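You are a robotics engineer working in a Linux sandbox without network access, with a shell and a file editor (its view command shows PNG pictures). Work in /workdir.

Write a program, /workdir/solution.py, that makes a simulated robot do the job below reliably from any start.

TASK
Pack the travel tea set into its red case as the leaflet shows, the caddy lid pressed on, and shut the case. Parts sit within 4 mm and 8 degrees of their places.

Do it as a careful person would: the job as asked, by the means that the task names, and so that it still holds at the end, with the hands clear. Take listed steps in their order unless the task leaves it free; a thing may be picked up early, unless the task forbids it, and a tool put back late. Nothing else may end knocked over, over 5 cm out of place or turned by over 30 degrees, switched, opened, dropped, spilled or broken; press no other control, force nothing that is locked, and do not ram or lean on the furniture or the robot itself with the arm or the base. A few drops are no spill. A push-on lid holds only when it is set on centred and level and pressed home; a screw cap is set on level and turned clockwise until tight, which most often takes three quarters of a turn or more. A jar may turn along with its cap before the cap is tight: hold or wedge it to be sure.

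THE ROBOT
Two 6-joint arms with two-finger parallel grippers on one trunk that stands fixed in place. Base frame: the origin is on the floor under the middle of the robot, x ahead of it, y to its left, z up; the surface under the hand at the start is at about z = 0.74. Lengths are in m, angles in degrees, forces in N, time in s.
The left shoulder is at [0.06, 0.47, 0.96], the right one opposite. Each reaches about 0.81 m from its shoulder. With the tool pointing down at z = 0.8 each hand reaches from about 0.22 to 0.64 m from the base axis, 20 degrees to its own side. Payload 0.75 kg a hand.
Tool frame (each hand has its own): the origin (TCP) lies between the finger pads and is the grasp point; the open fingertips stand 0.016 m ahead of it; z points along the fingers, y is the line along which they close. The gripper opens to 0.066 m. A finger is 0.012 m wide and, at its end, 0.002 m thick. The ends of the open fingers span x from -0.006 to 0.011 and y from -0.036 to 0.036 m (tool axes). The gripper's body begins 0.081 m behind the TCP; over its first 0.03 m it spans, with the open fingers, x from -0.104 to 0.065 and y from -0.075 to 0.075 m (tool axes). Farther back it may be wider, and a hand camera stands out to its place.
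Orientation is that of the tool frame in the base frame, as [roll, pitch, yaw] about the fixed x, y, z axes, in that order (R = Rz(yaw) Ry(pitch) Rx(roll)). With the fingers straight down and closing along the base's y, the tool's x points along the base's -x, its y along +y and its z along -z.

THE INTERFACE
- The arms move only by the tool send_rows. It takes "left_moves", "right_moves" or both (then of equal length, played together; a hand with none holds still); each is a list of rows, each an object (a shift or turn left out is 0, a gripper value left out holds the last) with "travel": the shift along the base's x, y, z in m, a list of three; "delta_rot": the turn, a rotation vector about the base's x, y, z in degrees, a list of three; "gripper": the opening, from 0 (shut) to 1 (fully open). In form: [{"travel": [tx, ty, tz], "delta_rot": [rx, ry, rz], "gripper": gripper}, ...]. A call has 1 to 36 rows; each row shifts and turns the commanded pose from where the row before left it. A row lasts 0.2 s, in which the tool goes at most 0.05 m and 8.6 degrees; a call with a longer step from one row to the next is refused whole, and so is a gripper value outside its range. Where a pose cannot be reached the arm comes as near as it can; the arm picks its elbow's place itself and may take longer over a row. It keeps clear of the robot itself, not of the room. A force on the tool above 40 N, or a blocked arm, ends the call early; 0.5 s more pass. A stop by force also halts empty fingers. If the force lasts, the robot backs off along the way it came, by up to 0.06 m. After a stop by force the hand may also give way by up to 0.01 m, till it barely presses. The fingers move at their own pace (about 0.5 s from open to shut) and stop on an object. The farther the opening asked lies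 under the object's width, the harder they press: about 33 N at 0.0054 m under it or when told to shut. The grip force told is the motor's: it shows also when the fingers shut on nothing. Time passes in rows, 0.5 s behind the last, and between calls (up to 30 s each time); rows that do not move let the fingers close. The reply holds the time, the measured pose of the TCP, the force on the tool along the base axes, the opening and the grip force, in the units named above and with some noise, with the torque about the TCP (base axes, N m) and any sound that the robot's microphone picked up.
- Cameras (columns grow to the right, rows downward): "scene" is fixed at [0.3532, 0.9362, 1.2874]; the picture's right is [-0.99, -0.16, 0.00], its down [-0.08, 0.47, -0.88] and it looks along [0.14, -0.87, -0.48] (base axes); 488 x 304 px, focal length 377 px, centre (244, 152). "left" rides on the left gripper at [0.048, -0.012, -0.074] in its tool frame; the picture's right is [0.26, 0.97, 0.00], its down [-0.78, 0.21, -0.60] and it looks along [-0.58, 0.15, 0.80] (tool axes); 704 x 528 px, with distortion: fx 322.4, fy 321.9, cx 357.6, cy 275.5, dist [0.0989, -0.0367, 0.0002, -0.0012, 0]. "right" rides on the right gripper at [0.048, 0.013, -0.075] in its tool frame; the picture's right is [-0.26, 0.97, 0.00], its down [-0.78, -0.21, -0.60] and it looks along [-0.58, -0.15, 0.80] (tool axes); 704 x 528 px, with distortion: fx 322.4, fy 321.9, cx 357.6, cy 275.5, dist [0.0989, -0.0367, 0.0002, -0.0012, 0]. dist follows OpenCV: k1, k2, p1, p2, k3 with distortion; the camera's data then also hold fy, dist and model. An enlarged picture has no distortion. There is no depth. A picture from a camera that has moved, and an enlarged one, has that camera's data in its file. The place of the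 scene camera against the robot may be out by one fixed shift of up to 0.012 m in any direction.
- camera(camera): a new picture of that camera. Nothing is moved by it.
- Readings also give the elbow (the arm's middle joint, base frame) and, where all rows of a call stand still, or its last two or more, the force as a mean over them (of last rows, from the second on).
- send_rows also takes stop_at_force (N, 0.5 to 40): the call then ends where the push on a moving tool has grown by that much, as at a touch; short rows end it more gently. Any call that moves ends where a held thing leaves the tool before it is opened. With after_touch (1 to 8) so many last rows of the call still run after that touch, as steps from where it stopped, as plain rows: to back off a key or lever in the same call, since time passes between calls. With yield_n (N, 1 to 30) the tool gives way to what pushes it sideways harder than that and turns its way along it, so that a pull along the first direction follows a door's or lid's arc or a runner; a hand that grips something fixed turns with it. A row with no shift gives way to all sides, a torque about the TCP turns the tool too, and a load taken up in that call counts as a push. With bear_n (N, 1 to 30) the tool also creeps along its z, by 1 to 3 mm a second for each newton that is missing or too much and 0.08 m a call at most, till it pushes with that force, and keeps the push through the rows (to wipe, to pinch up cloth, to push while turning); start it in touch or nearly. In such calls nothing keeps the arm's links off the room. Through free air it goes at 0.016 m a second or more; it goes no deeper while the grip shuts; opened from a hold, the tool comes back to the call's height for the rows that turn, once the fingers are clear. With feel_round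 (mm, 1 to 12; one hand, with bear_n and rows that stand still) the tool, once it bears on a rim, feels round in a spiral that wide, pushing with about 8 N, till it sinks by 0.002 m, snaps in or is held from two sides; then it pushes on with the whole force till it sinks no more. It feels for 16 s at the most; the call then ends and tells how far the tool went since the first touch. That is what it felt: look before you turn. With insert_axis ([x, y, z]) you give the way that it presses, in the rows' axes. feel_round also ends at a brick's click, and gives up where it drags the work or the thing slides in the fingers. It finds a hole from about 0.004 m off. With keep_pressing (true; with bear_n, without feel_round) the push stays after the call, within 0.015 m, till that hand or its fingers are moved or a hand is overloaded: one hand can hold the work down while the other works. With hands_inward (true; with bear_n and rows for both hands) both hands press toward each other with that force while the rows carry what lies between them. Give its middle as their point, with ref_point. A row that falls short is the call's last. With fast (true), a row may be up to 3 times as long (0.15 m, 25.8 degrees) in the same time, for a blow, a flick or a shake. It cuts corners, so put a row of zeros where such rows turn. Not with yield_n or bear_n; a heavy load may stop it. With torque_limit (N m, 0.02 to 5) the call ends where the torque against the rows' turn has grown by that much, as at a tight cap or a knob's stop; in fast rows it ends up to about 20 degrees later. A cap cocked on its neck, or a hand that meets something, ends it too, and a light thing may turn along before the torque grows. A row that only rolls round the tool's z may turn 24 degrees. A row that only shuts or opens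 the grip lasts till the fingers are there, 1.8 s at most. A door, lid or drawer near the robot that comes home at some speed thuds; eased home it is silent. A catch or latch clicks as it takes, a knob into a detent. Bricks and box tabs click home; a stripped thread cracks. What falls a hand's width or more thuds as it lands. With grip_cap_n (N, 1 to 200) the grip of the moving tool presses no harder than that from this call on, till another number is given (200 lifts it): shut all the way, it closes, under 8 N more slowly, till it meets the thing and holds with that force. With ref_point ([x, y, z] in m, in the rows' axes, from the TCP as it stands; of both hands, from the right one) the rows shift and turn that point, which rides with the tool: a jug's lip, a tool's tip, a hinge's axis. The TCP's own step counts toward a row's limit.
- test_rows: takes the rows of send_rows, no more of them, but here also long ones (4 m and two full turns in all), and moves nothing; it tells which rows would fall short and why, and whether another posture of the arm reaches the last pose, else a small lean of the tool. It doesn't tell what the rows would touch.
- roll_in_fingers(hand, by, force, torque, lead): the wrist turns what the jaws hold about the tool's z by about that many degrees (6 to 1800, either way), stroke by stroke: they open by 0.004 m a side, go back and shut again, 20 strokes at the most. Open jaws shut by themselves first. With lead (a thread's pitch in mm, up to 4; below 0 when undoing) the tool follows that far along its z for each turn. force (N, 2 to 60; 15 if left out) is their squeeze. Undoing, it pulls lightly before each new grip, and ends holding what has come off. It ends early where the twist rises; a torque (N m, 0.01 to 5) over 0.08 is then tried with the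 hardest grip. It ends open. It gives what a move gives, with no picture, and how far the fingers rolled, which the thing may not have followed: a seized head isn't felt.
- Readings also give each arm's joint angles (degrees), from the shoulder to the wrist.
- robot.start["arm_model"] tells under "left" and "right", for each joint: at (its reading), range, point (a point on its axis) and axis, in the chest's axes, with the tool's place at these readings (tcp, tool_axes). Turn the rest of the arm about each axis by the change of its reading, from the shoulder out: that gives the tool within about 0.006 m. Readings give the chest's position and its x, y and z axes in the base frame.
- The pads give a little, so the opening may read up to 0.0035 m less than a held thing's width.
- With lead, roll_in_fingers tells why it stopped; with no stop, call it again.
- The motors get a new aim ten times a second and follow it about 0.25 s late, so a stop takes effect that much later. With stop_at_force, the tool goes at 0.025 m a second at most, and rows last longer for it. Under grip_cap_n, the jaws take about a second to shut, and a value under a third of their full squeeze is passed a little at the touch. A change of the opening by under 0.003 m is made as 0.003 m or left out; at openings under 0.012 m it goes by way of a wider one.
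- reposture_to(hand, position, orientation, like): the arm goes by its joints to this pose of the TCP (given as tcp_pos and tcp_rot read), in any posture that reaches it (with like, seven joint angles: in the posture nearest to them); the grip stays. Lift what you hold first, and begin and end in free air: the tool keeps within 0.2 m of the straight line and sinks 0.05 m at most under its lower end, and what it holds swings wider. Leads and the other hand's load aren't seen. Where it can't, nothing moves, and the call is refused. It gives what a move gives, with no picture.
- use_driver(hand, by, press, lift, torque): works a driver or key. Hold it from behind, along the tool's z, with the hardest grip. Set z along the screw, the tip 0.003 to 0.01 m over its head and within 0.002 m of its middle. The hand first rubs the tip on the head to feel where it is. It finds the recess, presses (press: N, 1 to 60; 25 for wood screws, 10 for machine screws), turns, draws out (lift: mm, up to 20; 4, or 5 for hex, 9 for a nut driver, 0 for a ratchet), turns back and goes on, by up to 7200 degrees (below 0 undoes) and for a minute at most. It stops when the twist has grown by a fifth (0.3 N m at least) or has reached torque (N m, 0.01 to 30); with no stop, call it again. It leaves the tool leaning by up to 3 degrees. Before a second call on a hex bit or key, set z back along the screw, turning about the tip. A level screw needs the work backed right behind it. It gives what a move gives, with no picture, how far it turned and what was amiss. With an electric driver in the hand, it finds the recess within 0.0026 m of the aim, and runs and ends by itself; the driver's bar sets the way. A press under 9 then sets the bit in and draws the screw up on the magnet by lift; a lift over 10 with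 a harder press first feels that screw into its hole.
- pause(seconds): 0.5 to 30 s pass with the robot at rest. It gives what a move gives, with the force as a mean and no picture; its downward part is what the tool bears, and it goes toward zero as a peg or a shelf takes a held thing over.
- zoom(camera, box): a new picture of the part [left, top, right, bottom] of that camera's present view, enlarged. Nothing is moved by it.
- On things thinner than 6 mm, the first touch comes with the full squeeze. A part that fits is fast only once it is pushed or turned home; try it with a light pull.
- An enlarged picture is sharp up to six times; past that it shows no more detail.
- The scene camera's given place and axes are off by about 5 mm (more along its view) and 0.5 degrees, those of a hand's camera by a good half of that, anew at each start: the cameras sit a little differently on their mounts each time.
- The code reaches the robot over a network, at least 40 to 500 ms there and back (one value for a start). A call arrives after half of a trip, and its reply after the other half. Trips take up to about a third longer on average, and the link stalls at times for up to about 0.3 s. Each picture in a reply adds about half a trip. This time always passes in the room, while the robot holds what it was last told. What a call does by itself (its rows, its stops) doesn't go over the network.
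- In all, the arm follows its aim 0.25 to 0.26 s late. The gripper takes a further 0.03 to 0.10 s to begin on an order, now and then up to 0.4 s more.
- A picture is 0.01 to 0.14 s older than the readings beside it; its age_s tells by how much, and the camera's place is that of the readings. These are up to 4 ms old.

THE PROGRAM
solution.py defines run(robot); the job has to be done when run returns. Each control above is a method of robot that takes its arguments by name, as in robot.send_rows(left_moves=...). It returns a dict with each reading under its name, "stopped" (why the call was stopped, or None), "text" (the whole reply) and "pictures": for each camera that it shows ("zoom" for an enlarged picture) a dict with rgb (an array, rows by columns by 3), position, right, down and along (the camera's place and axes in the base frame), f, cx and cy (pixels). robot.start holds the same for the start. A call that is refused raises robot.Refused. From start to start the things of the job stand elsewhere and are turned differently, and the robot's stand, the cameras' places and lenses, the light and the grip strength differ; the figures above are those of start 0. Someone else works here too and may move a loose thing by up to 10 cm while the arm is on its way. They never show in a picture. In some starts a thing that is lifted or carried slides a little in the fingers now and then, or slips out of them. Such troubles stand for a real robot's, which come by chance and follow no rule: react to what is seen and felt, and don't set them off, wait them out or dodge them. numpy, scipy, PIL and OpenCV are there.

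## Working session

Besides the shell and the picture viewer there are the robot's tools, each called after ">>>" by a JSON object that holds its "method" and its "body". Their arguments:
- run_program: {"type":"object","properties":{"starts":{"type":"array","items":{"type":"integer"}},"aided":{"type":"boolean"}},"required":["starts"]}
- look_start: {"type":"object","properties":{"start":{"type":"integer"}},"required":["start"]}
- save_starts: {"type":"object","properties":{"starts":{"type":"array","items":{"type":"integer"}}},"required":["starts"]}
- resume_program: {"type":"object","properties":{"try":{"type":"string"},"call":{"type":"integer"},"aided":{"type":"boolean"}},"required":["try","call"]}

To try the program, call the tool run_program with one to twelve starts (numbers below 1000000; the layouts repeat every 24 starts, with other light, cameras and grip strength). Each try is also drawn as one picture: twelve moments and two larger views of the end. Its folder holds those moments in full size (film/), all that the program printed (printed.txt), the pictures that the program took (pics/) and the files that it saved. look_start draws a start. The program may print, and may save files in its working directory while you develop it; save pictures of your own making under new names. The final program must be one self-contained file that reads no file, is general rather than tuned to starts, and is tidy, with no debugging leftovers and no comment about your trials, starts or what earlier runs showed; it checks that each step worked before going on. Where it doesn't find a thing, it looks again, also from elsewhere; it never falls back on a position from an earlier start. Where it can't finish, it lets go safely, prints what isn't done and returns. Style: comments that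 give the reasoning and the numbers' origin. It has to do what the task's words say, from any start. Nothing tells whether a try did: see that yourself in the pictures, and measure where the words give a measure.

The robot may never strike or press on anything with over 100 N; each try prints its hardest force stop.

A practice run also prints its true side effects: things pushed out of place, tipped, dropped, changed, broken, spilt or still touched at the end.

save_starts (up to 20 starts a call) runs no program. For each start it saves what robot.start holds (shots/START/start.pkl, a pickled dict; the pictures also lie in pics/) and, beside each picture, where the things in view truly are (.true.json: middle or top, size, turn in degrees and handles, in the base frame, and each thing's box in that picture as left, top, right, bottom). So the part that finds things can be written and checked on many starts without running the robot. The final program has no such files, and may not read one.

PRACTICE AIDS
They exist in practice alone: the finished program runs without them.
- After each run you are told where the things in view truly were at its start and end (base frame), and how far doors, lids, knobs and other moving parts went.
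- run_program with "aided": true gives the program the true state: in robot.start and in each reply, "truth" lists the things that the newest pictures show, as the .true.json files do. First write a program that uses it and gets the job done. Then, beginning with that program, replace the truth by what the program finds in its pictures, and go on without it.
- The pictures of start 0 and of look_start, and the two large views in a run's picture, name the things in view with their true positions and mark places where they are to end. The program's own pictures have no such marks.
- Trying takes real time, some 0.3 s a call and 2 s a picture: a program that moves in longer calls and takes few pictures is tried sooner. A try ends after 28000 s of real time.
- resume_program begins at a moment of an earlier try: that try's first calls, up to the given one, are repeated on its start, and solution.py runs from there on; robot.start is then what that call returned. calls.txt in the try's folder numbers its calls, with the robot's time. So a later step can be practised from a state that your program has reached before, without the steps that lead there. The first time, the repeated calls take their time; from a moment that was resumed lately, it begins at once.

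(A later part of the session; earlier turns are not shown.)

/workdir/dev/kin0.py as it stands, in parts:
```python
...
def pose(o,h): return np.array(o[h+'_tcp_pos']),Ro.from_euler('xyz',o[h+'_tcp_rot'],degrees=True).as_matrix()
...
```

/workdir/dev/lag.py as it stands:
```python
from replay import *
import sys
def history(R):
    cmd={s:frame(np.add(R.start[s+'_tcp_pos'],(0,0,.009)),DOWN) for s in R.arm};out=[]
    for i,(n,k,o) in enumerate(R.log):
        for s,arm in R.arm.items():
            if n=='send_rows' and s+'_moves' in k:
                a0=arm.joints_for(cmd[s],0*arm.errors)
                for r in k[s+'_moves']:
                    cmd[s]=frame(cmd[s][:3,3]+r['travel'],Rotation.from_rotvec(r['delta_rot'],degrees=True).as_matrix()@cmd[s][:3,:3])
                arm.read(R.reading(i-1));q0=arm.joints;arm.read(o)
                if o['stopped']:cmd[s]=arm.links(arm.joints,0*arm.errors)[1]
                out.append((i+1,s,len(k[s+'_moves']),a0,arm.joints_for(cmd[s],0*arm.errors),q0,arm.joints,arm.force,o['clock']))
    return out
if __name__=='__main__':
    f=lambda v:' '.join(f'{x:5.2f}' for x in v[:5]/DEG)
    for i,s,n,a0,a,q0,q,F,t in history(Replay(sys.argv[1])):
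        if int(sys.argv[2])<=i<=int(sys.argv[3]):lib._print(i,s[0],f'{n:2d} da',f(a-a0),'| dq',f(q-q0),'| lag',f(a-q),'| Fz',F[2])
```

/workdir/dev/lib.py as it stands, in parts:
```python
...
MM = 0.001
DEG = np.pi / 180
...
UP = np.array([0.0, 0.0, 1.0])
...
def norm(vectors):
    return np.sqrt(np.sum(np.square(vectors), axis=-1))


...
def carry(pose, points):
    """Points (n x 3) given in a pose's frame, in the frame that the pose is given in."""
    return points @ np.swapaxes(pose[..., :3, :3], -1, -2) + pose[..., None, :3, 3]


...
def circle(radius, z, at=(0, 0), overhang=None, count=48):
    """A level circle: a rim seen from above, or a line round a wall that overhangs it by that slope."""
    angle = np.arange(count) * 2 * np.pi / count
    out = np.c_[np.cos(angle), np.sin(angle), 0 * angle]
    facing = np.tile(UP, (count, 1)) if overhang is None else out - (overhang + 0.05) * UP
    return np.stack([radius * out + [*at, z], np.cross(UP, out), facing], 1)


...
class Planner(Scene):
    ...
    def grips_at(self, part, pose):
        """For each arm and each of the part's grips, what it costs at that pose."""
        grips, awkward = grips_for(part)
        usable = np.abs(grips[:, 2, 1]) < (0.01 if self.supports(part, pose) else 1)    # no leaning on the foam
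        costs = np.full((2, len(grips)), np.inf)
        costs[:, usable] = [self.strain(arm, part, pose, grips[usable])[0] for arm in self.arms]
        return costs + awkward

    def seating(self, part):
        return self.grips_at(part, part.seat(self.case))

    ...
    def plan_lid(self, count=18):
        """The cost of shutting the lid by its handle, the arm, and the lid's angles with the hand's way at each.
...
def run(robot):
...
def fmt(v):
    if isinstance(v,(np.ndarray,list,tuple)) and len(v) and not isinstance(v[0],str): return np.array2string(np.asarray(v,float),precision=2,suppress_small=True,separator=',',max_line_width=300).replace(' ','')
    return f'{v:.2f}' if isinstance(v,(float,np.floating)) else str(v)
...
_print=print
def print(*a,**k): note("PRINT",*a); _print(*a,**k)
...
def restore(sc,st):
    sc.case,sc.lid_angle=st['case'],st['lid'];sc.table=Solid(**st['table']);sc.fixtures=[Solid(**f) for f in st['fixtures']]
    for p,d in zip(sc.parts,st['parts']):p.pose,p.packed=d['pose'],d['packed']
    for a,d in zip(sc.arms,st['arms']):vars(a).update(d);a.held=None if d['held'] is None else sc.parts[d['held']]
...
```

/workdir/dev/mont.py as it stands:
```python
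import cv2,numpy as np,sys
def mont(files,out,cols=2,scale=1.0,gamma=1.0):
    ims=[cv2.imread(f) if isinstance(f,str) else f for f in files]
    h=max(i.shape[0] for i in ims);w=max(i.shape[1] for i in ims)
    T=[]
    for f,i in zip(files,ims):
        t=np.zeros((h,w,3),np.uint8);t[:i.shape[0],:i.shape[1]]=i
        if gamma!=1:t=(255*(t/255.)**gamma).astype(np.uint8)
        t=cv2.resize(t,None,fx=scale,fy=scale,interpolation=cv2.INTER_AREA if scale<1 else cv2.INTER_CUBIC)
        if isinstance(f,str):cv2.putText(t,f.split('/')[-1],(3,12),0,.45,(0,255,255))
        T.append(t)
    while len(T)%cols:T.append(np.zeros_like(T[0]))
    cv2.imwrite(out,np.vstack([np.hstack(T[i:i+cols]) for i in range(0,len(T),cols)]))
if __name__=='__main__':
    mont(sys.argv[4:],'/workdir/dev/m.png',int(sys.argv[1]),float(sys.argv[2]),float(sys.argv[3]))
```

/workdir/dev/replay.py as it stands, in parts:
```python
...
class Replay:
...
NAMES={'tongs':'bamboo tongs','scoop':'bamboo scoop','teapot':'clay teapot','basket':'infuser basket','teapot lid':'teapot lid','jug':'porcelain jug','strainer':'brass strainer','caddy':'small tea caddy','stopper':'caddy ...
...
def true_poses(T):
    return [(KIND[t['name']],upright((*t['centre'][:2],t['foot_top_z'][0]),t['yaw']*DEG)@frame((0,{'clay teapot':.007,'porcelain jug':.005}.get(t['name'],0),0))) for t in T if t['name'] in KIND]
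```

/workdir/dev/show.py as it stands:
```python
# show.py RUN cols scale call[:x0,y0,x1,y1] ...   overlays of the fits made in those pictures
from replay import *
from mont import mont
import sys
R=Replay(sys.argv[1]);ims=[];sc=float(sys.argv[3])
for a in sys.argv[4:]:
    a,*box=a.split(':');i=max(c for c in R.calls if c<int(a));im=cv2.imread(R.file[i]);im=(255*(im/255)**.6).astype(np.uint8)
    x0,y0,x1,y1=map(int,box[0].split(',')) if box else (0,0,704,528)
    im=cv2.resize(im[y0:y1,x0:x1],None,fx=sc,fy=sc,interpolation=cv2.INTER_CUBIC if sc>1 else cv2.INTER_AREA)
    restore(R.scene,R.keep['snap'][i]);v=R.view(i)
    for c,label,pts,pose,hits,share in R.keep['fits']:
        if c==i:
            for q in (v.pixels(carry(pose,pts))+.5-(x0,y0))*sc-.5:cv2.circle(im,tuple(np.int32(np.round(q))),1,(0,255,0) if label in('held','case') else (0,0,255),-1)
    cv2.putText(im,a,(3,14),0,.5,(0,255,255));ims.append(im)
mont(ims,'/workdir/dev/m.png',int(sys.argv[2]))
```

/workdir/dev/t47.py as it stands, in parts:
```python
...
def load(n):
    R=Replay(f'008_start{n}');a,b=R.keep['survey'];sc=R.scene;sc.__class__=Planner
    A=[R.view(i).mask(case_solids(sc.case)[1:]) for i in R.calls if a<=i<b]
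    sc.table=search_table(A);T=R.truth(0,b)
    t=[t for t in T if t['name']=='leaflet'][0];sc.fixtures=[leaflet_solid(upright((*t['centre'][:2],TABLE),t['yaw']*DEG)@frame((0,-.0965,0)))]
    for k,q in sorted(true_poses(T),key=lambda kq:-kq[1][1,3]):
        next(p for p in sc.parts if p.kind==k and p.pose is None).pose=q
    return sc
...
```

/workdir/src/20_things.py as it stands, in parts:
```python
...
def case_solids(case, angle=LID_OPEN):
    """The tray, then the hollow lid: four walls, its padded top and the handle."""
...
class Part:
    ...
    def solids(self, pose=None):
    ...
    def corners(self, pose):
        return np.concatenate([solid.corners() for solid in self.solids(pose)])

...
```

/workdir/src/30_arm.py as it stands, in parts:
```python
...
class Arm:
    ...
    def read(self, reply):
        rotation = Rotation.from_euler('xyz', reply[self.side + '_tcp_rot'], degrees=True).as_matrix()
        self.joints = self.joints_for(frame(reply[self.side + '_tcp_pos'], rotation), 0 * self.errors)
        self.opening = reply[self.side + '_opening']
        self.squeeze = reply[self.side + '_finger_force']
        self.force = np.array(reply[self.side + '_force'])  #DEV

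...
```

View /workdir/dev/m.png

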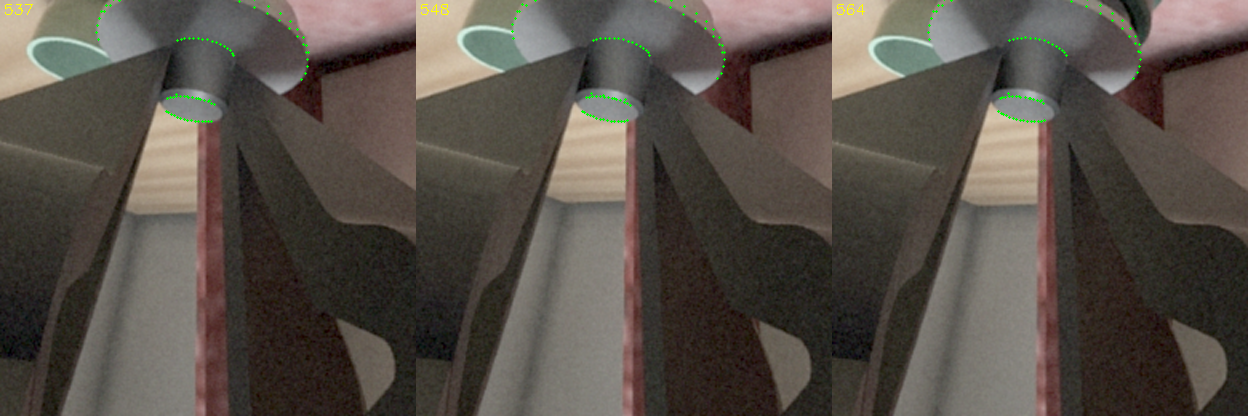

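```bash
cd /workdir/dev && cat > tr.py <<'E'
# tr.py RUN a b name... : truth of things at each picture
import pickle,sys
st,L,K=pickle.load(open(f'/workdir/runs/{sys.argv[1]}/log.pkl','rb'));last={}
for i,(n,k,o) in enumerate(L):
    if int(sys.argv[2])<=i+1<=int(sys.argv[3]) and o['pictures']:
        s=[]
        for t in o.get('truth',[]):
            if any(t['name'].endswith(x) for x in sys.argv[4:]):
                d=f"{t['name'].split()[-1]} {t['centre']} z{t.get('foot_top_z')} yaw{t.get('yaw')} "+' '.join(f'{a}={t[a]}' for a in ('tilt','now','lean') if a in t)
                if d not in last:s.append(d)
                last[d]=1
        if s:print(i+1,' | '.join(s))
E
python3 tr.py 022_start3 530 660 stopper 'tea caddy'; echo; python3 tr.py 022_start4 420 480 stopper 'tea caddy'; echo;  python3 tr.py 022_start9 725 840 stopper 'tea caddy' 'caddy lid'; python3 -c "
import pickle
st,L,K=pickle.load(open('/workdir/runs/022_start9/log.pkl','rb'))
print([t for t in L[777][2]['truth'] if 'stopper' in t['name']])"; python3 lag.py 022_start9 749 757
```

```text
530 caddy [0.484, -0.088, 0.784] z[0.754, 0.814] yaw92.0 tilt=0 | stopper [0.502, 0.495, 0.751] z[0.74, 0.761] yaw53.0 tilt=0
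533 stopper [0.503, 0.493, 0.773] z[0.762, 0.783] yaw53.0 tilt=0
537 stopper [0.486, -0.087, 0.845] z[0.834, 0.856] yaw-46.0 tilt=1
548 stopper [0.485, -0.088, 0.848] z[0.837, 0.859] yaw-47.0 tilt=1
564 caddy [0.484, -0.087, 0.804] z[0.774, 0.834] yaw92.0 tilt=1 | stopper [0.484, -0.088, 0.843] z[0.832, 0.854] yaw-46.0 tilt=1
579 caddy [0.485, -0.089, 0.807] z[0.777, 0.838] yaw92.0 tilt=1 | stopper [0.485, -0.089, 0.846] z[0.835, 0.857] yaw-46.0 tilt=1
591 caddy [0.485, -0.09, 0.806] z[0.775, 0.836] yaw92.0 tilt=0 | stopper [0.484, -0.09, 0.844] z[0.833, 0.855] yaw-47.0 tilt=1
604 caddy [0.484, -0.089, 0.808] z[0.777, 0.839] yaw92.0 tilt=2 | stopper [0.484, -0.09, 0.846] z[0.835, 0.857] yaw-46.0 tilt=1
618 caddy [0.485, -0.089, 0.806] z[0.776, 0.837] yaw92.0 tilt=1 | stopper [0.485, -0.089, 0.845] z[0.834, 0.856] yaw-46.0 tilt=1
640 caddy [0.486, -0.09, 0.784] z[0.754, 0.814] yaw92.0 tilt=0 | stopper [0.486, -0.09, 0.821] z[0.809, 0.833] yaw-47.0 tilt=3
655 caddy [0.484, -0.089, 0.81] z[0.78, 0.84] yaw92.0 tilt=1 | stopper [0.484, -0.089, 0.847] z[0.835, 0.86] yaw-47.0 tilt=4
657 caddy [0.485, -0.091, 0.81] z[0.776, 0.843] yaw172.0 tilt=8 | stopper [0.486, -0.086, 0.847] z[0.833, 0.861] yaw33.0 tilt=8

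421 caddy [0.468, -0.144, 0.784] z[0.754, 0.814] yaw102.0 tilt=0 | stopper [0.44, 0.142, 0.772] z[0.761, 0.782] yaw148.0 tilt=0
424 stopper [0.469, -0.139, 0.835] z[0.824, 0.847] yaw-165.0 tilt=2
439 caddy [0.469, -0.143, 0.811] z[0.781, 0.841] yaw102.0 tilt=1 | stopper [0.468, -0.144, 0.85] z[0.839, 0.86] yaw-166.0 tilt=0
455 caddy [0.467, -0.14, 0.81] z[0.777, 0.843] yaw105.0 tilt=6 | stopper [0.467, -0.143, 0.845] z[0.832, 0.857] yaw-165.0 tilt=5
474 caddy [0.291, -0.042, 1.01] z[0.966, 1.053] yaw146.0 tilt=31 | stopper [0.309, -0.04, 1.038] z[1.014, 1.062] yaw-116.0 tilt=31
476 caddy [0.551, 0.162, 0.77] z[0.74, 0.8] yaw176.0 tilt=0 | stopper [0.552, 0.163, 0.803] z[0.793, 0.814] yaw-93.0 tilt=0

727 caddy [0.49, -0.143, 0.784] z[0.754, 0.814] yaw-22.0 tilt=0 | stopper [0.269, 0.049, 0.771] z[0.761, 0.782] yaw-25.0 tilt=0 | lid [0.512, -0.43, 0.756] z[0.74, 0.772] yaw108.0 tilt=0
729 stopper [0.491, -0.144, 0.849] z[0.837, 0.86] yaw-54.0 tilt=2
739 stopper [0.489, -0.142, 0.846] z[0.835, 0.856] yaw-54.0 tilt=0
761 caddy [0.491, -0.142, 0.784] z[0.754, 0.814] yaw-23.0 tilt=0 | stopper [0.491, -0.142, 0.82] z[0.809, 0.831] yaw-54.0 tilt=2
778 caddy [0.49, -0.142, 0.784] z[0.754, 0.814] yaw-23.0 tilt=0 | stopper [0.49, -0.142, 0.819] z[0.806, 0.831] yaw-54.0 tilt=4
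791 lid [0.511, -0.425, 0.777] z[0.761, 0.793] yaw108.0 tilt=0
793 lid [0.488, -0.144, 0.857] z[0.841, 0.874] yaw141.0 tilt=1
814 stopper [0.491, -0.141, 0.819] z[0.806, 0.831] yaw-54.0 tilt=4 | lid [0.491, -0.142, 0.819] z[0.803, 0.835] yaw140.0 tilt=0
831 stopper [0.49, -0.141, 0.819] z[0.806, 0.831] yaw-54.0 tilt=4 | lid [0.49, -0.142, 0.818] z[0.802, 0.834] yaw140.0 tilt=0
[{'name': 'caddy stopper', 'centre': [0.49, -0.142, 0.819], 'size': [0.043, 0.043, 0.021], 'yaw': -54.0, 'tilt': 4, 'foot_top_z': [0.806, 0.831]}]
749 r  1 da  0.05  0.09  0.13 -0.02 -0.22 | dq  0.15 -0.01  0.49 -0.05 -0.47 | lag  0.53 -0.44 -0.87 -0.64  0.63 | Fz 3.2
750 r  1 da -0.03  0.21 -0.09 -0.00 -0.13 | dq -0.00 -0.02  0.06 -0.00 -0.04 | lag  0.50 -0.20 -1.01 -0.64  0.54 | Fz 2.6
751 r  1 da -0.03  0.23 -0.12 -0.00 -0.11 | dq  0.00  0.06 -0.07  0.00 -0.08 | lag  0.46 -0.02 -1.07 -0.64  0.52 | Fz 3.4
752 r  1 da -0.03  0.16  0.01 -0.00 -0.17 | dq -0.02  0.05  0.10 -0.00 -0.15 | lag  0.44  0.09 -1.15 -0.64  0.49 | Fz 5.2
753 r  1 da -0.02  0.15 -0.04 -0.00 -0.12 | dq -0.01  0.07 -0.06  0.00 -0.00 | lag  0.43  0.17 -1.12 -0.65  0.38 | Fz 5.1
754 r  1 da -0.02  0.11 -0.00 -0.00 -0.11 | dq  0.01  0.07 -0.06 -0.00 -0.01 | lag  0.40  0.21 -1.06 -0.65  0.27 | Fz 6.0
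755 r  1 da -0.02  0.35  0.23 -0.03 -0.58 | dq -0.01  0.24 -0.14 -0.00 -0.30 | lag  0.38  0.32 -0.70 -0.67 -0.00 | Fz 9.7
756 r  1 da -0.02  0.11  0.47 -0.03 -0.58 | dq  0.05 -0.04  0.17 -0.02 -0.61 | lag  0.32  0.47 -0.39 -0.68  0.03 | Fz 11.6
757 r  1 da -0.10 -1.62 -0.35  0.11  0.39 | dq  0.07 -0.02  0.14 -0.25 -0.11 | lag  0.14 -1.12 -0.89 -0.32  0.53 | Fz -3.3
```

```bash
cd /workdir/dev && grep -h SOUND ../runs/022_start{3,4,14}/notes.txt | head; cat > snap.py <<'E'
from replay import *
import sys,warnings;warnings.simplefilter('ignore')
P=lib._print
def load(run,label):
    R=Replay(run);sc=R.scene;sc.__class__=Packer;restore(sc,R.keep['snap'][label]);sc.R=R;return sc
def draw(sc,path=(),pts=()):
    im=np.full((330,560,3),255,np.uint8);px=lambda p:np.int32(np.c_[(0.65-p[:,1])*400,(0.95-p[:,0])*400])
    def poly(s,c):cv2.polylines(im,[cv2.convexHull(px(s.corners()))],True,c,1)
    for c in path:
        for s in case_solids(c)[0:6:5]:poly(s,(200,220,255))
    for s in sc.solids()+[sc.table]:poly(s,(0,0,0))
    for p in sc.parts:
        if p.pose is not None:cv2.putText(im,p.name[:2]+p.name[-2:],tuple(px(p.pose[None,:3,3])[0]-(10,0)),0,.33,(0,0,200))
    for q in pts:cv2.circle(im,tuple(px(q[None])[0]),1,(0,160,0))
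    return im
E
cat > t49.py <<'E'
from snap import *
from mont import mont
ims=[]
for run,label in(('022_start1','place_case'),('022_start7','pack teapot'),('022_start14','pack tongs')):
    sc=load(run,label);ims.append(draw(sc))
    P(run,'lid',sc.plan_lid(6)[0])
    for p in sc.parts:
        if not p.packed and (run[-2:]=='t1' or p.name in label):P('  ',p.name,fmt(sc.grips_at(p,p.pose).min(1)),fmt(sc.seating(p).min(1)))
mont(ims,'m.png',2)
E
python3 t49.py; grep -v "see \|find\|taken\|low " ../runs/022_start14/notes.txt | cut -c1-150 | sed -n 4,48p
```

```text
022_start1 lid 0.2774559560539991
   tongs [inf,0.24] [0.18,inf]
   scoop [0.19,inf] [0.24,inf]
   teapot [0.12,inf] [0.,inf]
   basket [inf,inf] [0.,inf]
   teapot lid [inf,inf] [0.11,inf]
   jug [1.32,0.] [0.,inf]
   strainer [0.04,inf] [0.,inf]
   caddy [inf,0.01] [0.01,inf]
   stopper [inf,1.46] [0.1,inf]
   caddy lid [0.12,inf] [0.01,inf]
   cup 1 [inf,0.03] [0.01,1.13]
   cup 2 [0.13,inf] [0.,inf]
   cup 3 [0.01,inf] [0.01,inf]
   cup 4 [0.57,0.49] [0.03,inf]
022_start7 lid 0.5604945129153162
   teapot [0.03,inf] [inf,0.1]
022_start14 lid 0.23028713118901997
   tongs [inf,0.24] [0.13,inf]
[74] ===== place_case t 132.60 
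[74] case to [0.48,-0.2] -100.00 81.31 teapot strainer caddy lid cup 4 
[74] plan teapot right cost=3.04 direct=inf grip=[-37.5,10.,-0.] via=[0.6,-0.53]
[86] opening 58.60 width 60.00 
[100] aside [3.25,-0.81,0.61] 
[105] plan strainer right cost=3.19 direct=inf grip=[0.,20.,0.] via=[0.5,-0.53]
[117] opening 56.20 width 58.00 
[131] aside [0.47,-1.1,-1.35] 
[136] plan caddy lid right cost=3.48 direct=inf grip=[0.,20.,0.] via=[0.69,-0.49]
[147] opening 49.40 width 50.00 
[163] aside [0.36,0.16,-0.82] 
[168] plan cup 4 right cost=5.38 direct=inf grip=[0.,40.,0.] via=[0.28,0.07]
[173] settle 2 [0.36,0.21,0.81] 
[181] opening 48.10 width 48.00 
[197] aside [-0.33,0.96,-0.49] 
[202] stroke right [134.,57.7,-9.] 0.00 32 of 32 
[214] pinch 47.80 48.00 
[215]   slid [1.79,0.07,-1.27,0.24,-0.34,0.48] [2.1,0.,0.3] 47.80 
[216]   slid [0.65,-0.42,-0.5,0.17,-0.02,0.29] [1.8,1.2,0.] 47.80 
[217]   slid [0.77,0.4,-1.06,0.32,-0.19,0.21] [8.5,6.8,0.2] 47.80 
[218]   slid [1.64,0.28,-0.69,0.07,-0.17,0.02] [9.3,7.1,-0.9] 47.80 
[219]   slid [1.47,0.23,-0.71,0.12,-0.24,0.05] [2.9,2.1,-2.5] 47.80 
[220]   slid [0.96,0.83,-0.77,0.25,-0.1,0.08] [3.5,2.4,-1.8] 47.80 
[221]   slid [0.37,-0.63,-0.39,-0.11,-0.1,0.01] [0.6,1.6,-0.6] 47.80 
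[222]   slid [-0.14,0.35,-0.71,0.34,-0.15,-0.04] [10.6,8.3,-0.5] 47.80 
[223]   slid [1.23,0.56,-0.54,0.08,-0.22,0.09] [10.1,7.9,-0.1] 47.80 
[224]   slid [-0.62,-0.54,-0.4,0.11,-0.1,0.14] [10.1,7.5,-0.3] 47.80 
[225]   slid [1.02,0.33,-0.42,0.26,-0.16,0.19] [9.2,7.6,-0.7] 47.80 
[226]   slid [-0.5,4.79,0.09,-0.11,-0.07,-1.71] [1.9,2.3,-2.4] 47.80 
[227]   slid [-1.47,6.6,-0.65,0.28,-0.19,-1.59] [2.2,-0.2,-3.4] 47.80 
[228]   slid [-0.36,4.15,-0.34,0.07,-0.22,-1.08] [7.4,5.1,-0.2] 47.80 
[229]   slid [0.75,0.5,-0.09,-0.03,-0.22,-0.16] [2.,0.1,-1.2] 47.80 
[230]   slid [0.19,1.39,-0.41,0.1,-0.23,-0.24] [10.8,6.,-0.9] 47.80 
[231]   slid [0.97,1.61,-0.05,0.15,-0.16,-0.62] [7.9,4.9,-0.9] 47.80 
[232]   slid [0.43,-0.42,0.94,-0.32,0.03,-0.19] [-1.6,-2.7,-2.4] 47.80 
[233]   slid [0.28,2.44,0.8,0.16,-0.08,-0.96] [-1.6,-1.2,-0.6] 47.80 
[234]   slid [1.33,1.05,0.34,0.14,-0.05,-0.13] [-2.,-1.4,-0.1] 47.80 
[235]   slid [0.95,0.75,0.67,-0.07,-0.07,-0.49] [-2.,-1.2,0.7] 47.80 
[236]   slid [0.61,1.26,1.14,-0.27,-0.06,-0.35] [-2.2,-1.4,-0.2] 47.80 
[237]   slid [-0.68,1.93,0.83,0.15,-0.07,-0.71] [-0.9,-0.3,0.3] 47.80 
[238]   slid [0.62,0.45,2.14,-0.21,0.04,-0.25] [-8.1,-4.5,-4.] 47.80 
[239]   slid [-1.66,2.02,1.27,-0.07,0.13,-0.51] [-3.,-2.9,-4.7] 47.80 
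[240]   slid [-0.,0.99,1.19,0.01,0.03,-0.36] [3.,0.7,-4.4] 47.90 
[241]   slid [0.54,1.02,1.21,-0.11,0.,-0.6] [-2.8,-1.7,-4.4] 47.80 
[242]   slid [0.76,-0.29,1.07,-0.1,-0.,-0.04] [-1.6,-1.,-4.9] 47.80 
```

View /workdir/dev/m.png

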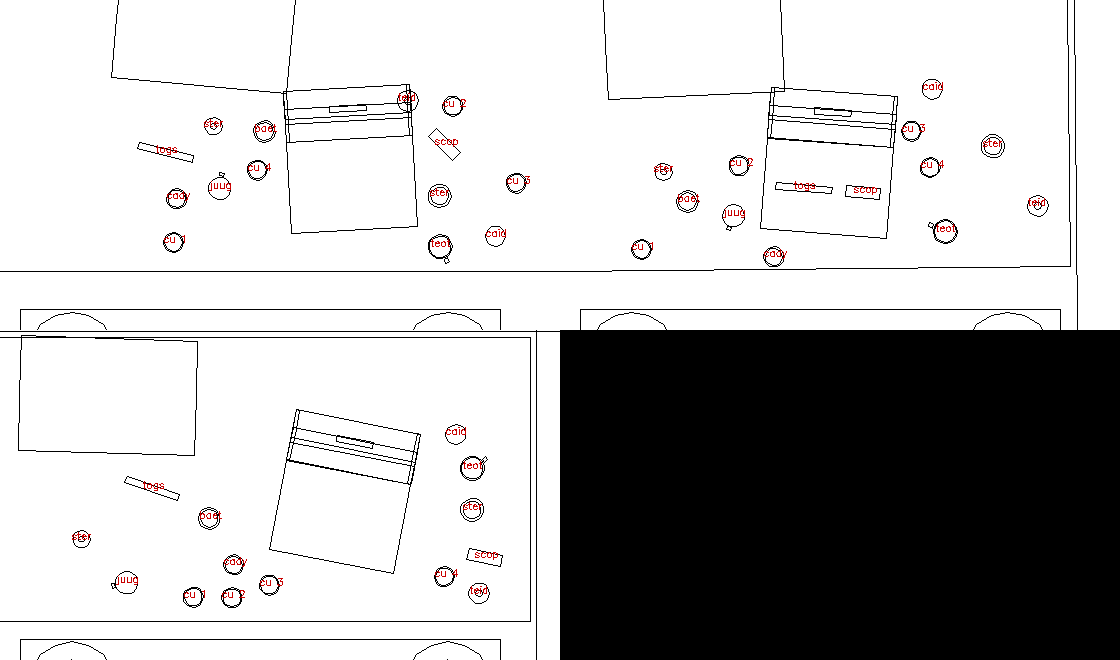

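```bash
cd /workdir/dev && awk '/===== inspect t/{f=1} f{print}' ../runs/022_start9/notes.txt | grep -v "find \|low \|see case" | cut -c1-150 | head -28; python3 - <<'E'
from lag import *
for run in('022_start4','022_start3'):
    R=Replay(run)
    for i,(n,k,o) in enumerate(R.log):
        if 'out of reach' in o['text']:
            s='left' if 'left_moves' in k else 'right';a=R.arm[s];a.read(o)
            c=max(c for c in R.calls if c<i);tr=[d['trim'] for d in R.keep['snap'][c]['arms'] if d['side']==s][0]
            lib._print(i+1,len(k[s+'_moves']),[l[:330] for l in o['text'].split('\n') if 'out of reach' in l],fmt(a.joints/DEG),fmt(tr/DEG))
E
```

```text
[971] ===== inspect t 1232.70 
[977]   see tongs 321/467 [1.8,-2.9,-1.2,-0.9,1.3,0.3] 
[977] PRINT Trouble: the tongs has left its place 
[981] ===== inspect' t 1247.40 
[981] plan tongs right cost=2.28 direct=2.28 grip=[180.,10.,0.] via=None
[983]   see tongs 116/134 [-1.,0.3,-1.7,0.1,-1.6,0.1] 
[991]   see tongs 101/125 [-1.,0.3,-2.4,-0.,-0.8,0.3] 
[992] opening 15.00 width 16.00 
[994]   see held 64/78 [-0.4,0.2,0.2,-0.1,0.2,0.4] 
[996]   see held 61/76 [-1.1,-0.1,0.3,0.3,0.8,0.1] 
[1019]   see tongs 118/129 [1.4,0.1,2.8,-0.,-2.6,0.1] 
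[1025]   see tongs 268/408 [0.1,1.,1.,-0.1,-1.3,0.1] 
[1025]   see scoop 203/222 [-1.9,-1.,0.6,-0.6,-0.2,-1.] 
[1025]   see teapot lid 140/339 [-2.3,-3.6,-5.3,-0.6,4.8,89.9] 
[1025] hue 0.06 
[1025] PRINT Trouble: the teapot lid is not where it was 
[1096] PRINT Trouble: the teapot lid is nowhere to be seen 
[1167] PRINT Trouble: the teapot lid is nowhere to be seen 
[1238] PRINT Trouble: the teapot lid is nowhere to be seen 
[1308] PRINT Trouble: the teapot lid is nowhere to be seen 
[1379] PRINT Trouble: the teapot lid is nowhere to be seen 
[1379] PRINT Not done, as no way on was found. The case is not shut. Not packed: teapot lid 
[1383] real 1722.37 cpu 113.31 
471 5 ['left hand out of reach, approached as far as the arm can: row 2 (row 2: joint 2 at its end (1 is at the shoulder); short by 0.003 m and 1.0 degrees)'] [-57.06,-8.31,8.4,1.08,51.74,5.67] [0.17,-1.47,2.09,-0.47,-1.58,0.43]
499 36 ['left hand out of reach, approached as far as the arm can: row 2 (row 2: the arm is stretched; short by 0.009 m and 1.0 degrees)'] [-42.45,-30.73,5.45,-14.89,90.85,-71.71] [2.55,0.03,3.98,-1.7,-1.68,-0.79]
509 6 ['left hand out of reach, approached as far as the arm can: row 1 (row 1: the arm is stretched; short by 0.013 m and 4.0 degrees)'] [-65.28,-32.66,3.99,16.84,97.21,104.16] [1.77,0.2,2.7,-0.23,-0.68,-2.57]
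823 20 ['right hand out of reach, approached as far as the arm can: row 17 (row 17: the arm is stretched; short by 0.01 m and 1.0 degrees)'] [47.38,-29.11,4.37,22.44,106.75,22.26] [0.96,-4.36,10.6,-1.64,-6.24,0.35]
838 16 ['right hand out of reach, approached as far as the arm can: row 13 (row 13: the arm is stretched; short by 0.009 m and 1.0 degrees)'] [38.55,-33.68,8.98,19.97,109.93,10.49] [0.76,-4.71,10.37,-1.27,-5.69,0.27]
846 26 ['right hand out of reach, approached as far as the arm can: row 23 (row 23: the arm is stretched; short by 0.012 m and 0.0 degrees)'] [54.54,-30.98,5.95,7.45,107.42,34.83] [0.23,-4.71,9.83,-0.89,-4.21,1.46]
```

```bash
cd /workdir/dev && cat > t50.py <<'E'
from snap import *
import collections
T=[];E=collections.defaultdict(list)
for run in sys.argv[1:]:
    R=Replay(run);lim={'022_start3':540,'022_start4':430}.get(run,1e9)
    for c in R.calls:
        if c<lim:T.append([d['trim'] for d in R.keep['snap'][c]['arms'] if d['side']==R.log[c][1]['camera']][0])
    for c,label,pts,pose,hits,share in R.keep['fits']:
        if c>lim or share<.4 or label=='held' or hits<20:continue
        k=label.rstrip(' 1234');tt=[t for t in R.log[c][2]['truth'] if t['name']==NAMES.get(k,'tea case')]
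        if not tt:continue
        if k=='case':q=min((np.r_[t['centre'][:2],.77] for t in tt),key=lambda q:norm(q-pose[:3,3]));d=pose[:3,3]-q;w=hits>100
        else:
            h=next(p for p in R.scene.parts if p.kind==k).height
            qs=[np.r_[q[:2,3],t['centre'][2] if k not in('teapot','jug') else q[2,3]+h/2] for t,(_,q) in zip(tt,true_poses(tt))]
            m=carry(pose,h/2*UP[None])[0];d=m-min(qs,key=lambda q:norm(q-m));w=pose[2,3]>.748
        if norm(d)<.02:E[k,w].append(d/MM)
P('trim',fmt(np.percentile(T,1,0)/DEG),fmt(np.percentile(T,50,0)/DEG),fmt(np.percentile(T,99,0)/DEG))
for k in sorted(E):
    a=np.array(E[k]);P(k[0],'IN' if k[1] else '',len(a),'mean',fmt(a.mean(0).round(1)),'sd',fmt(a.std(0).round(1)),'max',fmt(np.abs(a).max(0).round(1)))
E
python3 t50.py 022_start9 022_start3 022_start4 022_start14 022_start7; python3 show.py 022_start9 3 .6 1021 1023 1025
```

```text
trim [-0.84,-1.25,-2.43,-1.4,-3.45,-1.41] [0.03,-0.19,-0.16,0.04,0.23,-0.] [0.77,1.29,3.93,1.25,1.57,1.01]
basket  9 mean [1.6,0.,1.1] sd [0.7,2.,0.2] max [2.5,3.1,1.3]
basket IN 14 mean [0.5,-1.3,0.3] sd [1.8,1.8,0.5] max [3.6,3.5,1.2]
caddy  14 mean [1.3,-0.2,-0.5] sd [1.9,1.5,0.4] max [3.7,2.5,1.1]
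caddy IN 8 mean [0.5,-0.8,-0.8] sd [3.1,2.1,0.7] max [4.4,2.8,1.8]
caddy lid  7 mean [-3.1,-0.2,-0.1] sd [2.2,2.6,0.2] max [5.6,3.2,0.4]
caddy lid IN 2 mean [-2.8,-3.,-0.2] sd [0.,0.4,0.3] max [2.8,3.4,0.5]
case  61 mean [0.3,-0.8,-0.] sd [2.7,1.9,0.3] max [4.4,4.6,0.7]
case IN 30 mean [1.5,1.7,-0.] sd [2.3,1.8,0.2] max [4.7,4.6,0.4]
cup  25 mean [-0.5,-0.6,-0.2] sd [2.8,2.5,0.5] max [5.6,4.1,1.5]
cup IN 4 mean [-1.9,-1.6,-0.5] sd [1.,0.3,0.1] max [3.1,2.,0.7]
jug  13 mean [1.9,-1.4,0.] sd [1.,1.7,0.2] max [2.9,3.8,0.3]
jug IN 6 mean [1.7,-0.3,-0.6] sd [2.6,1.7,0.6] max [4.4,2.7,1.7]
scoop  24 mean [2.1,0.8,0.5] sd [2.9,1.5,0.3] max [5.9,3.1,1.]
scoop IN 5 mean [0.6,-1.3,0.1] sd [3.1,2.3,0.4] max [4.3,4.8,0.7]
stopper  13 mean [0.8,0.5,0.4] sd [1.6,1.4,0.4] max [3.1,2.2,1.1]
stopper IN 2 mean [-3.,-2.7,-0.3] sd [0.1,0.1,0.6] max [3.1,2.8,0.8]
strainer  14 mean [0.6,0.1,-0.5] sd [3.3,1.7,0.3] max [5.6,2.6,0.9]
strainer IN 3 mean [1.6,-0.2,-0.6] sd [2.5,1.5,0.3] max [4.1,2.3,0.9]
teapot  14 mean [1.1,0.9,1.8] sd [4.1,1.4,0.2] max [7.1,3.4,2.]
teapot IN 7 mean [2.2,-0.3,1.] sd [1.8,1.6,0.5] max [4.,3.,1.9]
teapot lid  9 mean [0.5,0.2,-0.3] sd [4.9,2.,0.4] max [6.3,2.5,0.9]
teapot lid IN 16 mean [-1.4,-2.5,0.6] sd [1.4,1.7,1.9] max [4.6,6.5,5.5]
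tongs  16 mean [1.3,2.,-0.7] sd [0.9,3.9,1.1] max [2.4,7.4,2.6]
tongs IN 9 mean [-0.5,-0.9,-0.3] sd [2.7,2.4,1.7] max [4.3,4.5,3.]
```

View /workdir/dev/m.png

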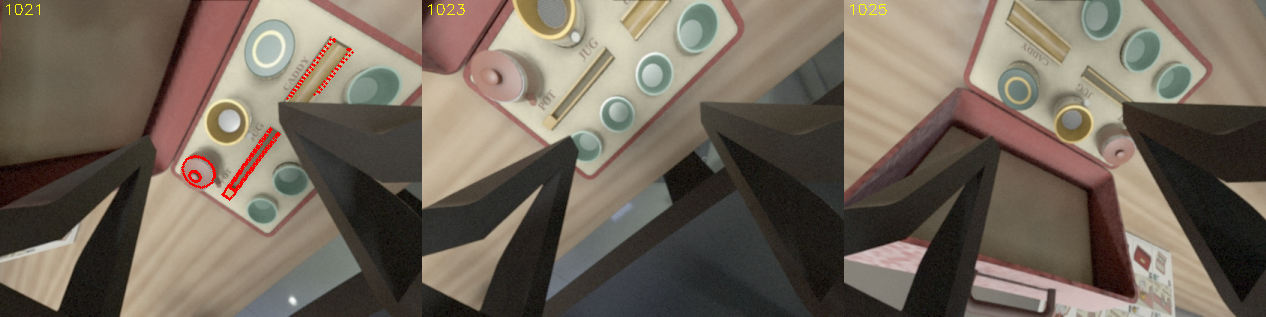

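```bash
cd /workdir/dev && python3 lag.py 022_start3 283 291 | cut -c1-130; cat > t51.py <<'E'
from snap import *
for run in sys.argv[1:]:
    R=Replay(run);lim={'022_start3':540,'022_start4':430}.get(run,1e9);T=[]
    for c in R.calls:
        d=[d for d in R.keep['snap'][c]['arms'] if d['side']==R.log[c][1]['camera']][0]
        if c<lim:
            T.append(d['trim'])
            if np.abs(d['trim']).max()>1.6*DEG and c%3==0:P(run,c+1,d['side'],fmt((d['trim']/DEG).round(1)),fmt((d['joints']/DEG).round()))
    P(run,'p90',fmt(np.percentile(np.abs(T),90,0)/DEG))
E
python3 t51.py 022_start9 022_start3 022_start4 022_start14
```

```text
283 r 36 da 11.13 20.34 -53.60 -1.77 -16.94 | dq 10.99 19.91 -52.13 -2.21 -18.77 | lag  0.25  0.09 -0.19  0.75 -0.99 | Fz 1.8
284 r 14 da  3.87 16.81 -26.22  1.77 -6.00 | dq  3.79 17.63 -26.52  2.66 -6.59 | lag  0.33 -0.74  0.11 -0.13 -0.41 | Fz -0.6
286 r  6 da  0.50  2.84 -5.30  1.03  4.13 | dq  0.49  3.08 -5.04  1.13  3.76 | lag  0.34 -0.98 -0.15 -0.23 -0.04 | Fz -1.9
287 r  5 da  0.01 -0.40  0.11 -0.12  0.99 | dq  0.06 -0.01  0.40 -0.45  0.97 | lag  0.30 -1.37 -0.45  0.10 -0.01 | Fz -5.0
288 r  4 da -0.05 -0.37 -0.34  0.34  1.01 | dq -0.02 -0.68 -0.25  0.46  0.69 | lag  0.27 -1.07 -0.54 -0.02  0.31 | Fz -3.7
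289 r  4 da -0.02  0.28 -0.06 -0.14  1.00 | dq -0.04  0.08 -0.40  0.00  1.56 | lag  0.29 -0.87 -0.19 -0.16 -0.25 | Fz -1.7
290 r  1 da -0.01 -0.18  0.93 -0.14 -0.73 | dq  0.01  0.01  0.45 -0.20 -0.62 | lag  0.27 -1.05  0.29 -0.10 -0.37 | Fz -1.2
291 r  1 da -0.00 -0.25  1.07 -0.16 -0.80 | dq -0.04 -0.00  1.25 -0.03 -0.85 | lag  0.31 -1.30  0.11 -0.22 -0.32 | Fz -2.2
022_start9 82 left [-0.3,0.4,-1.8,0.4,1.2,-0.6] [-49.,-36.,30.,-14.,79.,-103.]
022_start9 1045 right [-0.2,0.7,-1.6,0.2,0.7,0.4] [60.,-34.,23.,23.,85.,49.]
022_start9 1054 left [0.1,1.1,-2.,0.5,0.7,-0.5] [-43.,-58.,58.,-21.,66.,-94.]
022_start9 1090 left [-0.2,1.3,-2.1,0.3,0.4,-0.2] [-1.,-44.,33.,-9.,86.,-49.]
022_start9 1096 left [0.2,1.3,-2.3,-0.4,1.,0.6] [10.,-55.,52.,15.,85.,84.]
022_start9 1102 left [0.2,0.7,-1.9,-0.5,0.8,1.] [-57.,-46.,50.,30.,79.,69.]
022_start9 1144 left [0.1,1.3,-1.6,-0.5,0.6,0.4] [-15.,-37.,39.,13.,73.,73.]
022_start9 1177 right [0.,0.6,-1.8,0.1,1.1,-0.8] [71.,-40.,36.,-33.,82.,-90.]
022_start9 1267 right [0.2,0.9,-2.5,-0.3,1.6,-0.7] [57.,-37.,29.,-30.,105.,-59.]
022_start9 1312 right [0.3,0.5,-2.4,0.3,1.1,0.5] [50.,-47.,41.,6.,97.,2.]
022_start9 1324 right [0.3,0.7,-1.9,0.1,0.7,0.8] [40.,-42.,36.,25.,89.,84.]
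022_start9 1330 right [0.2,1.3,-2.9,0.2,2.,-0.3] [51.,-44.,32.,-7.,115.,-17.]
022_start9 p90 [0.39,0.88,1.63,0.53,1.02,0.72]
022_start3 148 right [0.,-1.2,1.9,-0.4,-1.4,0.1] [20.,-15.,35.,-13.,44.,74.]
022_start3 211 right [0.8,-1.3,3.3,-2.1,-2.5,0.1] [14.,-44.,32.,-1.,104.,-85.]
022_start3 217 right [0.2,-1.7,4.3,-1.6,-3.5,0.1] [9.,-35.,61.,6.,47.,-21.]
022_start3 232 right [1.,-0.1,2.5,-1.8,-1.,0.7] [38.,-41.,70.,21.,55.,-70.]
022_start3 256 right [0.1,-0.7,3.9,-0.8,-3.5,0.1] [49.,-46.,83.,-14.,88.,158.]
022_start3 262 right [-1.1,-0.6,4.4,2.2,-2.4,-1.9] [25.,-72.,80.,25.,83.,77.]
022_start3 268 right [-0.8,-0.2,3.5,1.1,-2.2,-2.9] [41.,-58.,105.,-11.,79.,154.]
022_start3 361 right [-1.2,0.9,2.1,-0.5,-2.1,-0.2] [20.,-58.,115.,-54.,45.,123.]
022_start3 376 right [-0.2,-0.8,3.2,-0.8,-2.,0.4] [51.,-21.,27.,2.,48.,-2.]
022_start3 415 right [0.6,-0.8,2.8,-0.6,-0.3,0.5] [53.,-29.,42.,2.,42.,-2.]
022_start3 463 right [0.2,-0.4,2.8,0.4,-1.,-0.7] [47.,-29.,39.,3.,59.,-2.]
022_start3 481 right [0.4,-0.5,2.6,-0.3,-0.6,-0.1] [47.,-35.,49.,2.,55.,-1.]
022_start3 499 right [0.2,0.2,1.9,0.6,-0.8,0.] [53.,-43.,84.,-72.,37.,104.]
022_start3 p90 [0.72,0.93,3.4,1.4,2.43,0.94]
022_start4 p90 [0.35,0.87,0.98,0.52,0.91,0.78]
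022_start14 p90 [0.32,0.79,1.13,0.65,0.8,0.73]
```

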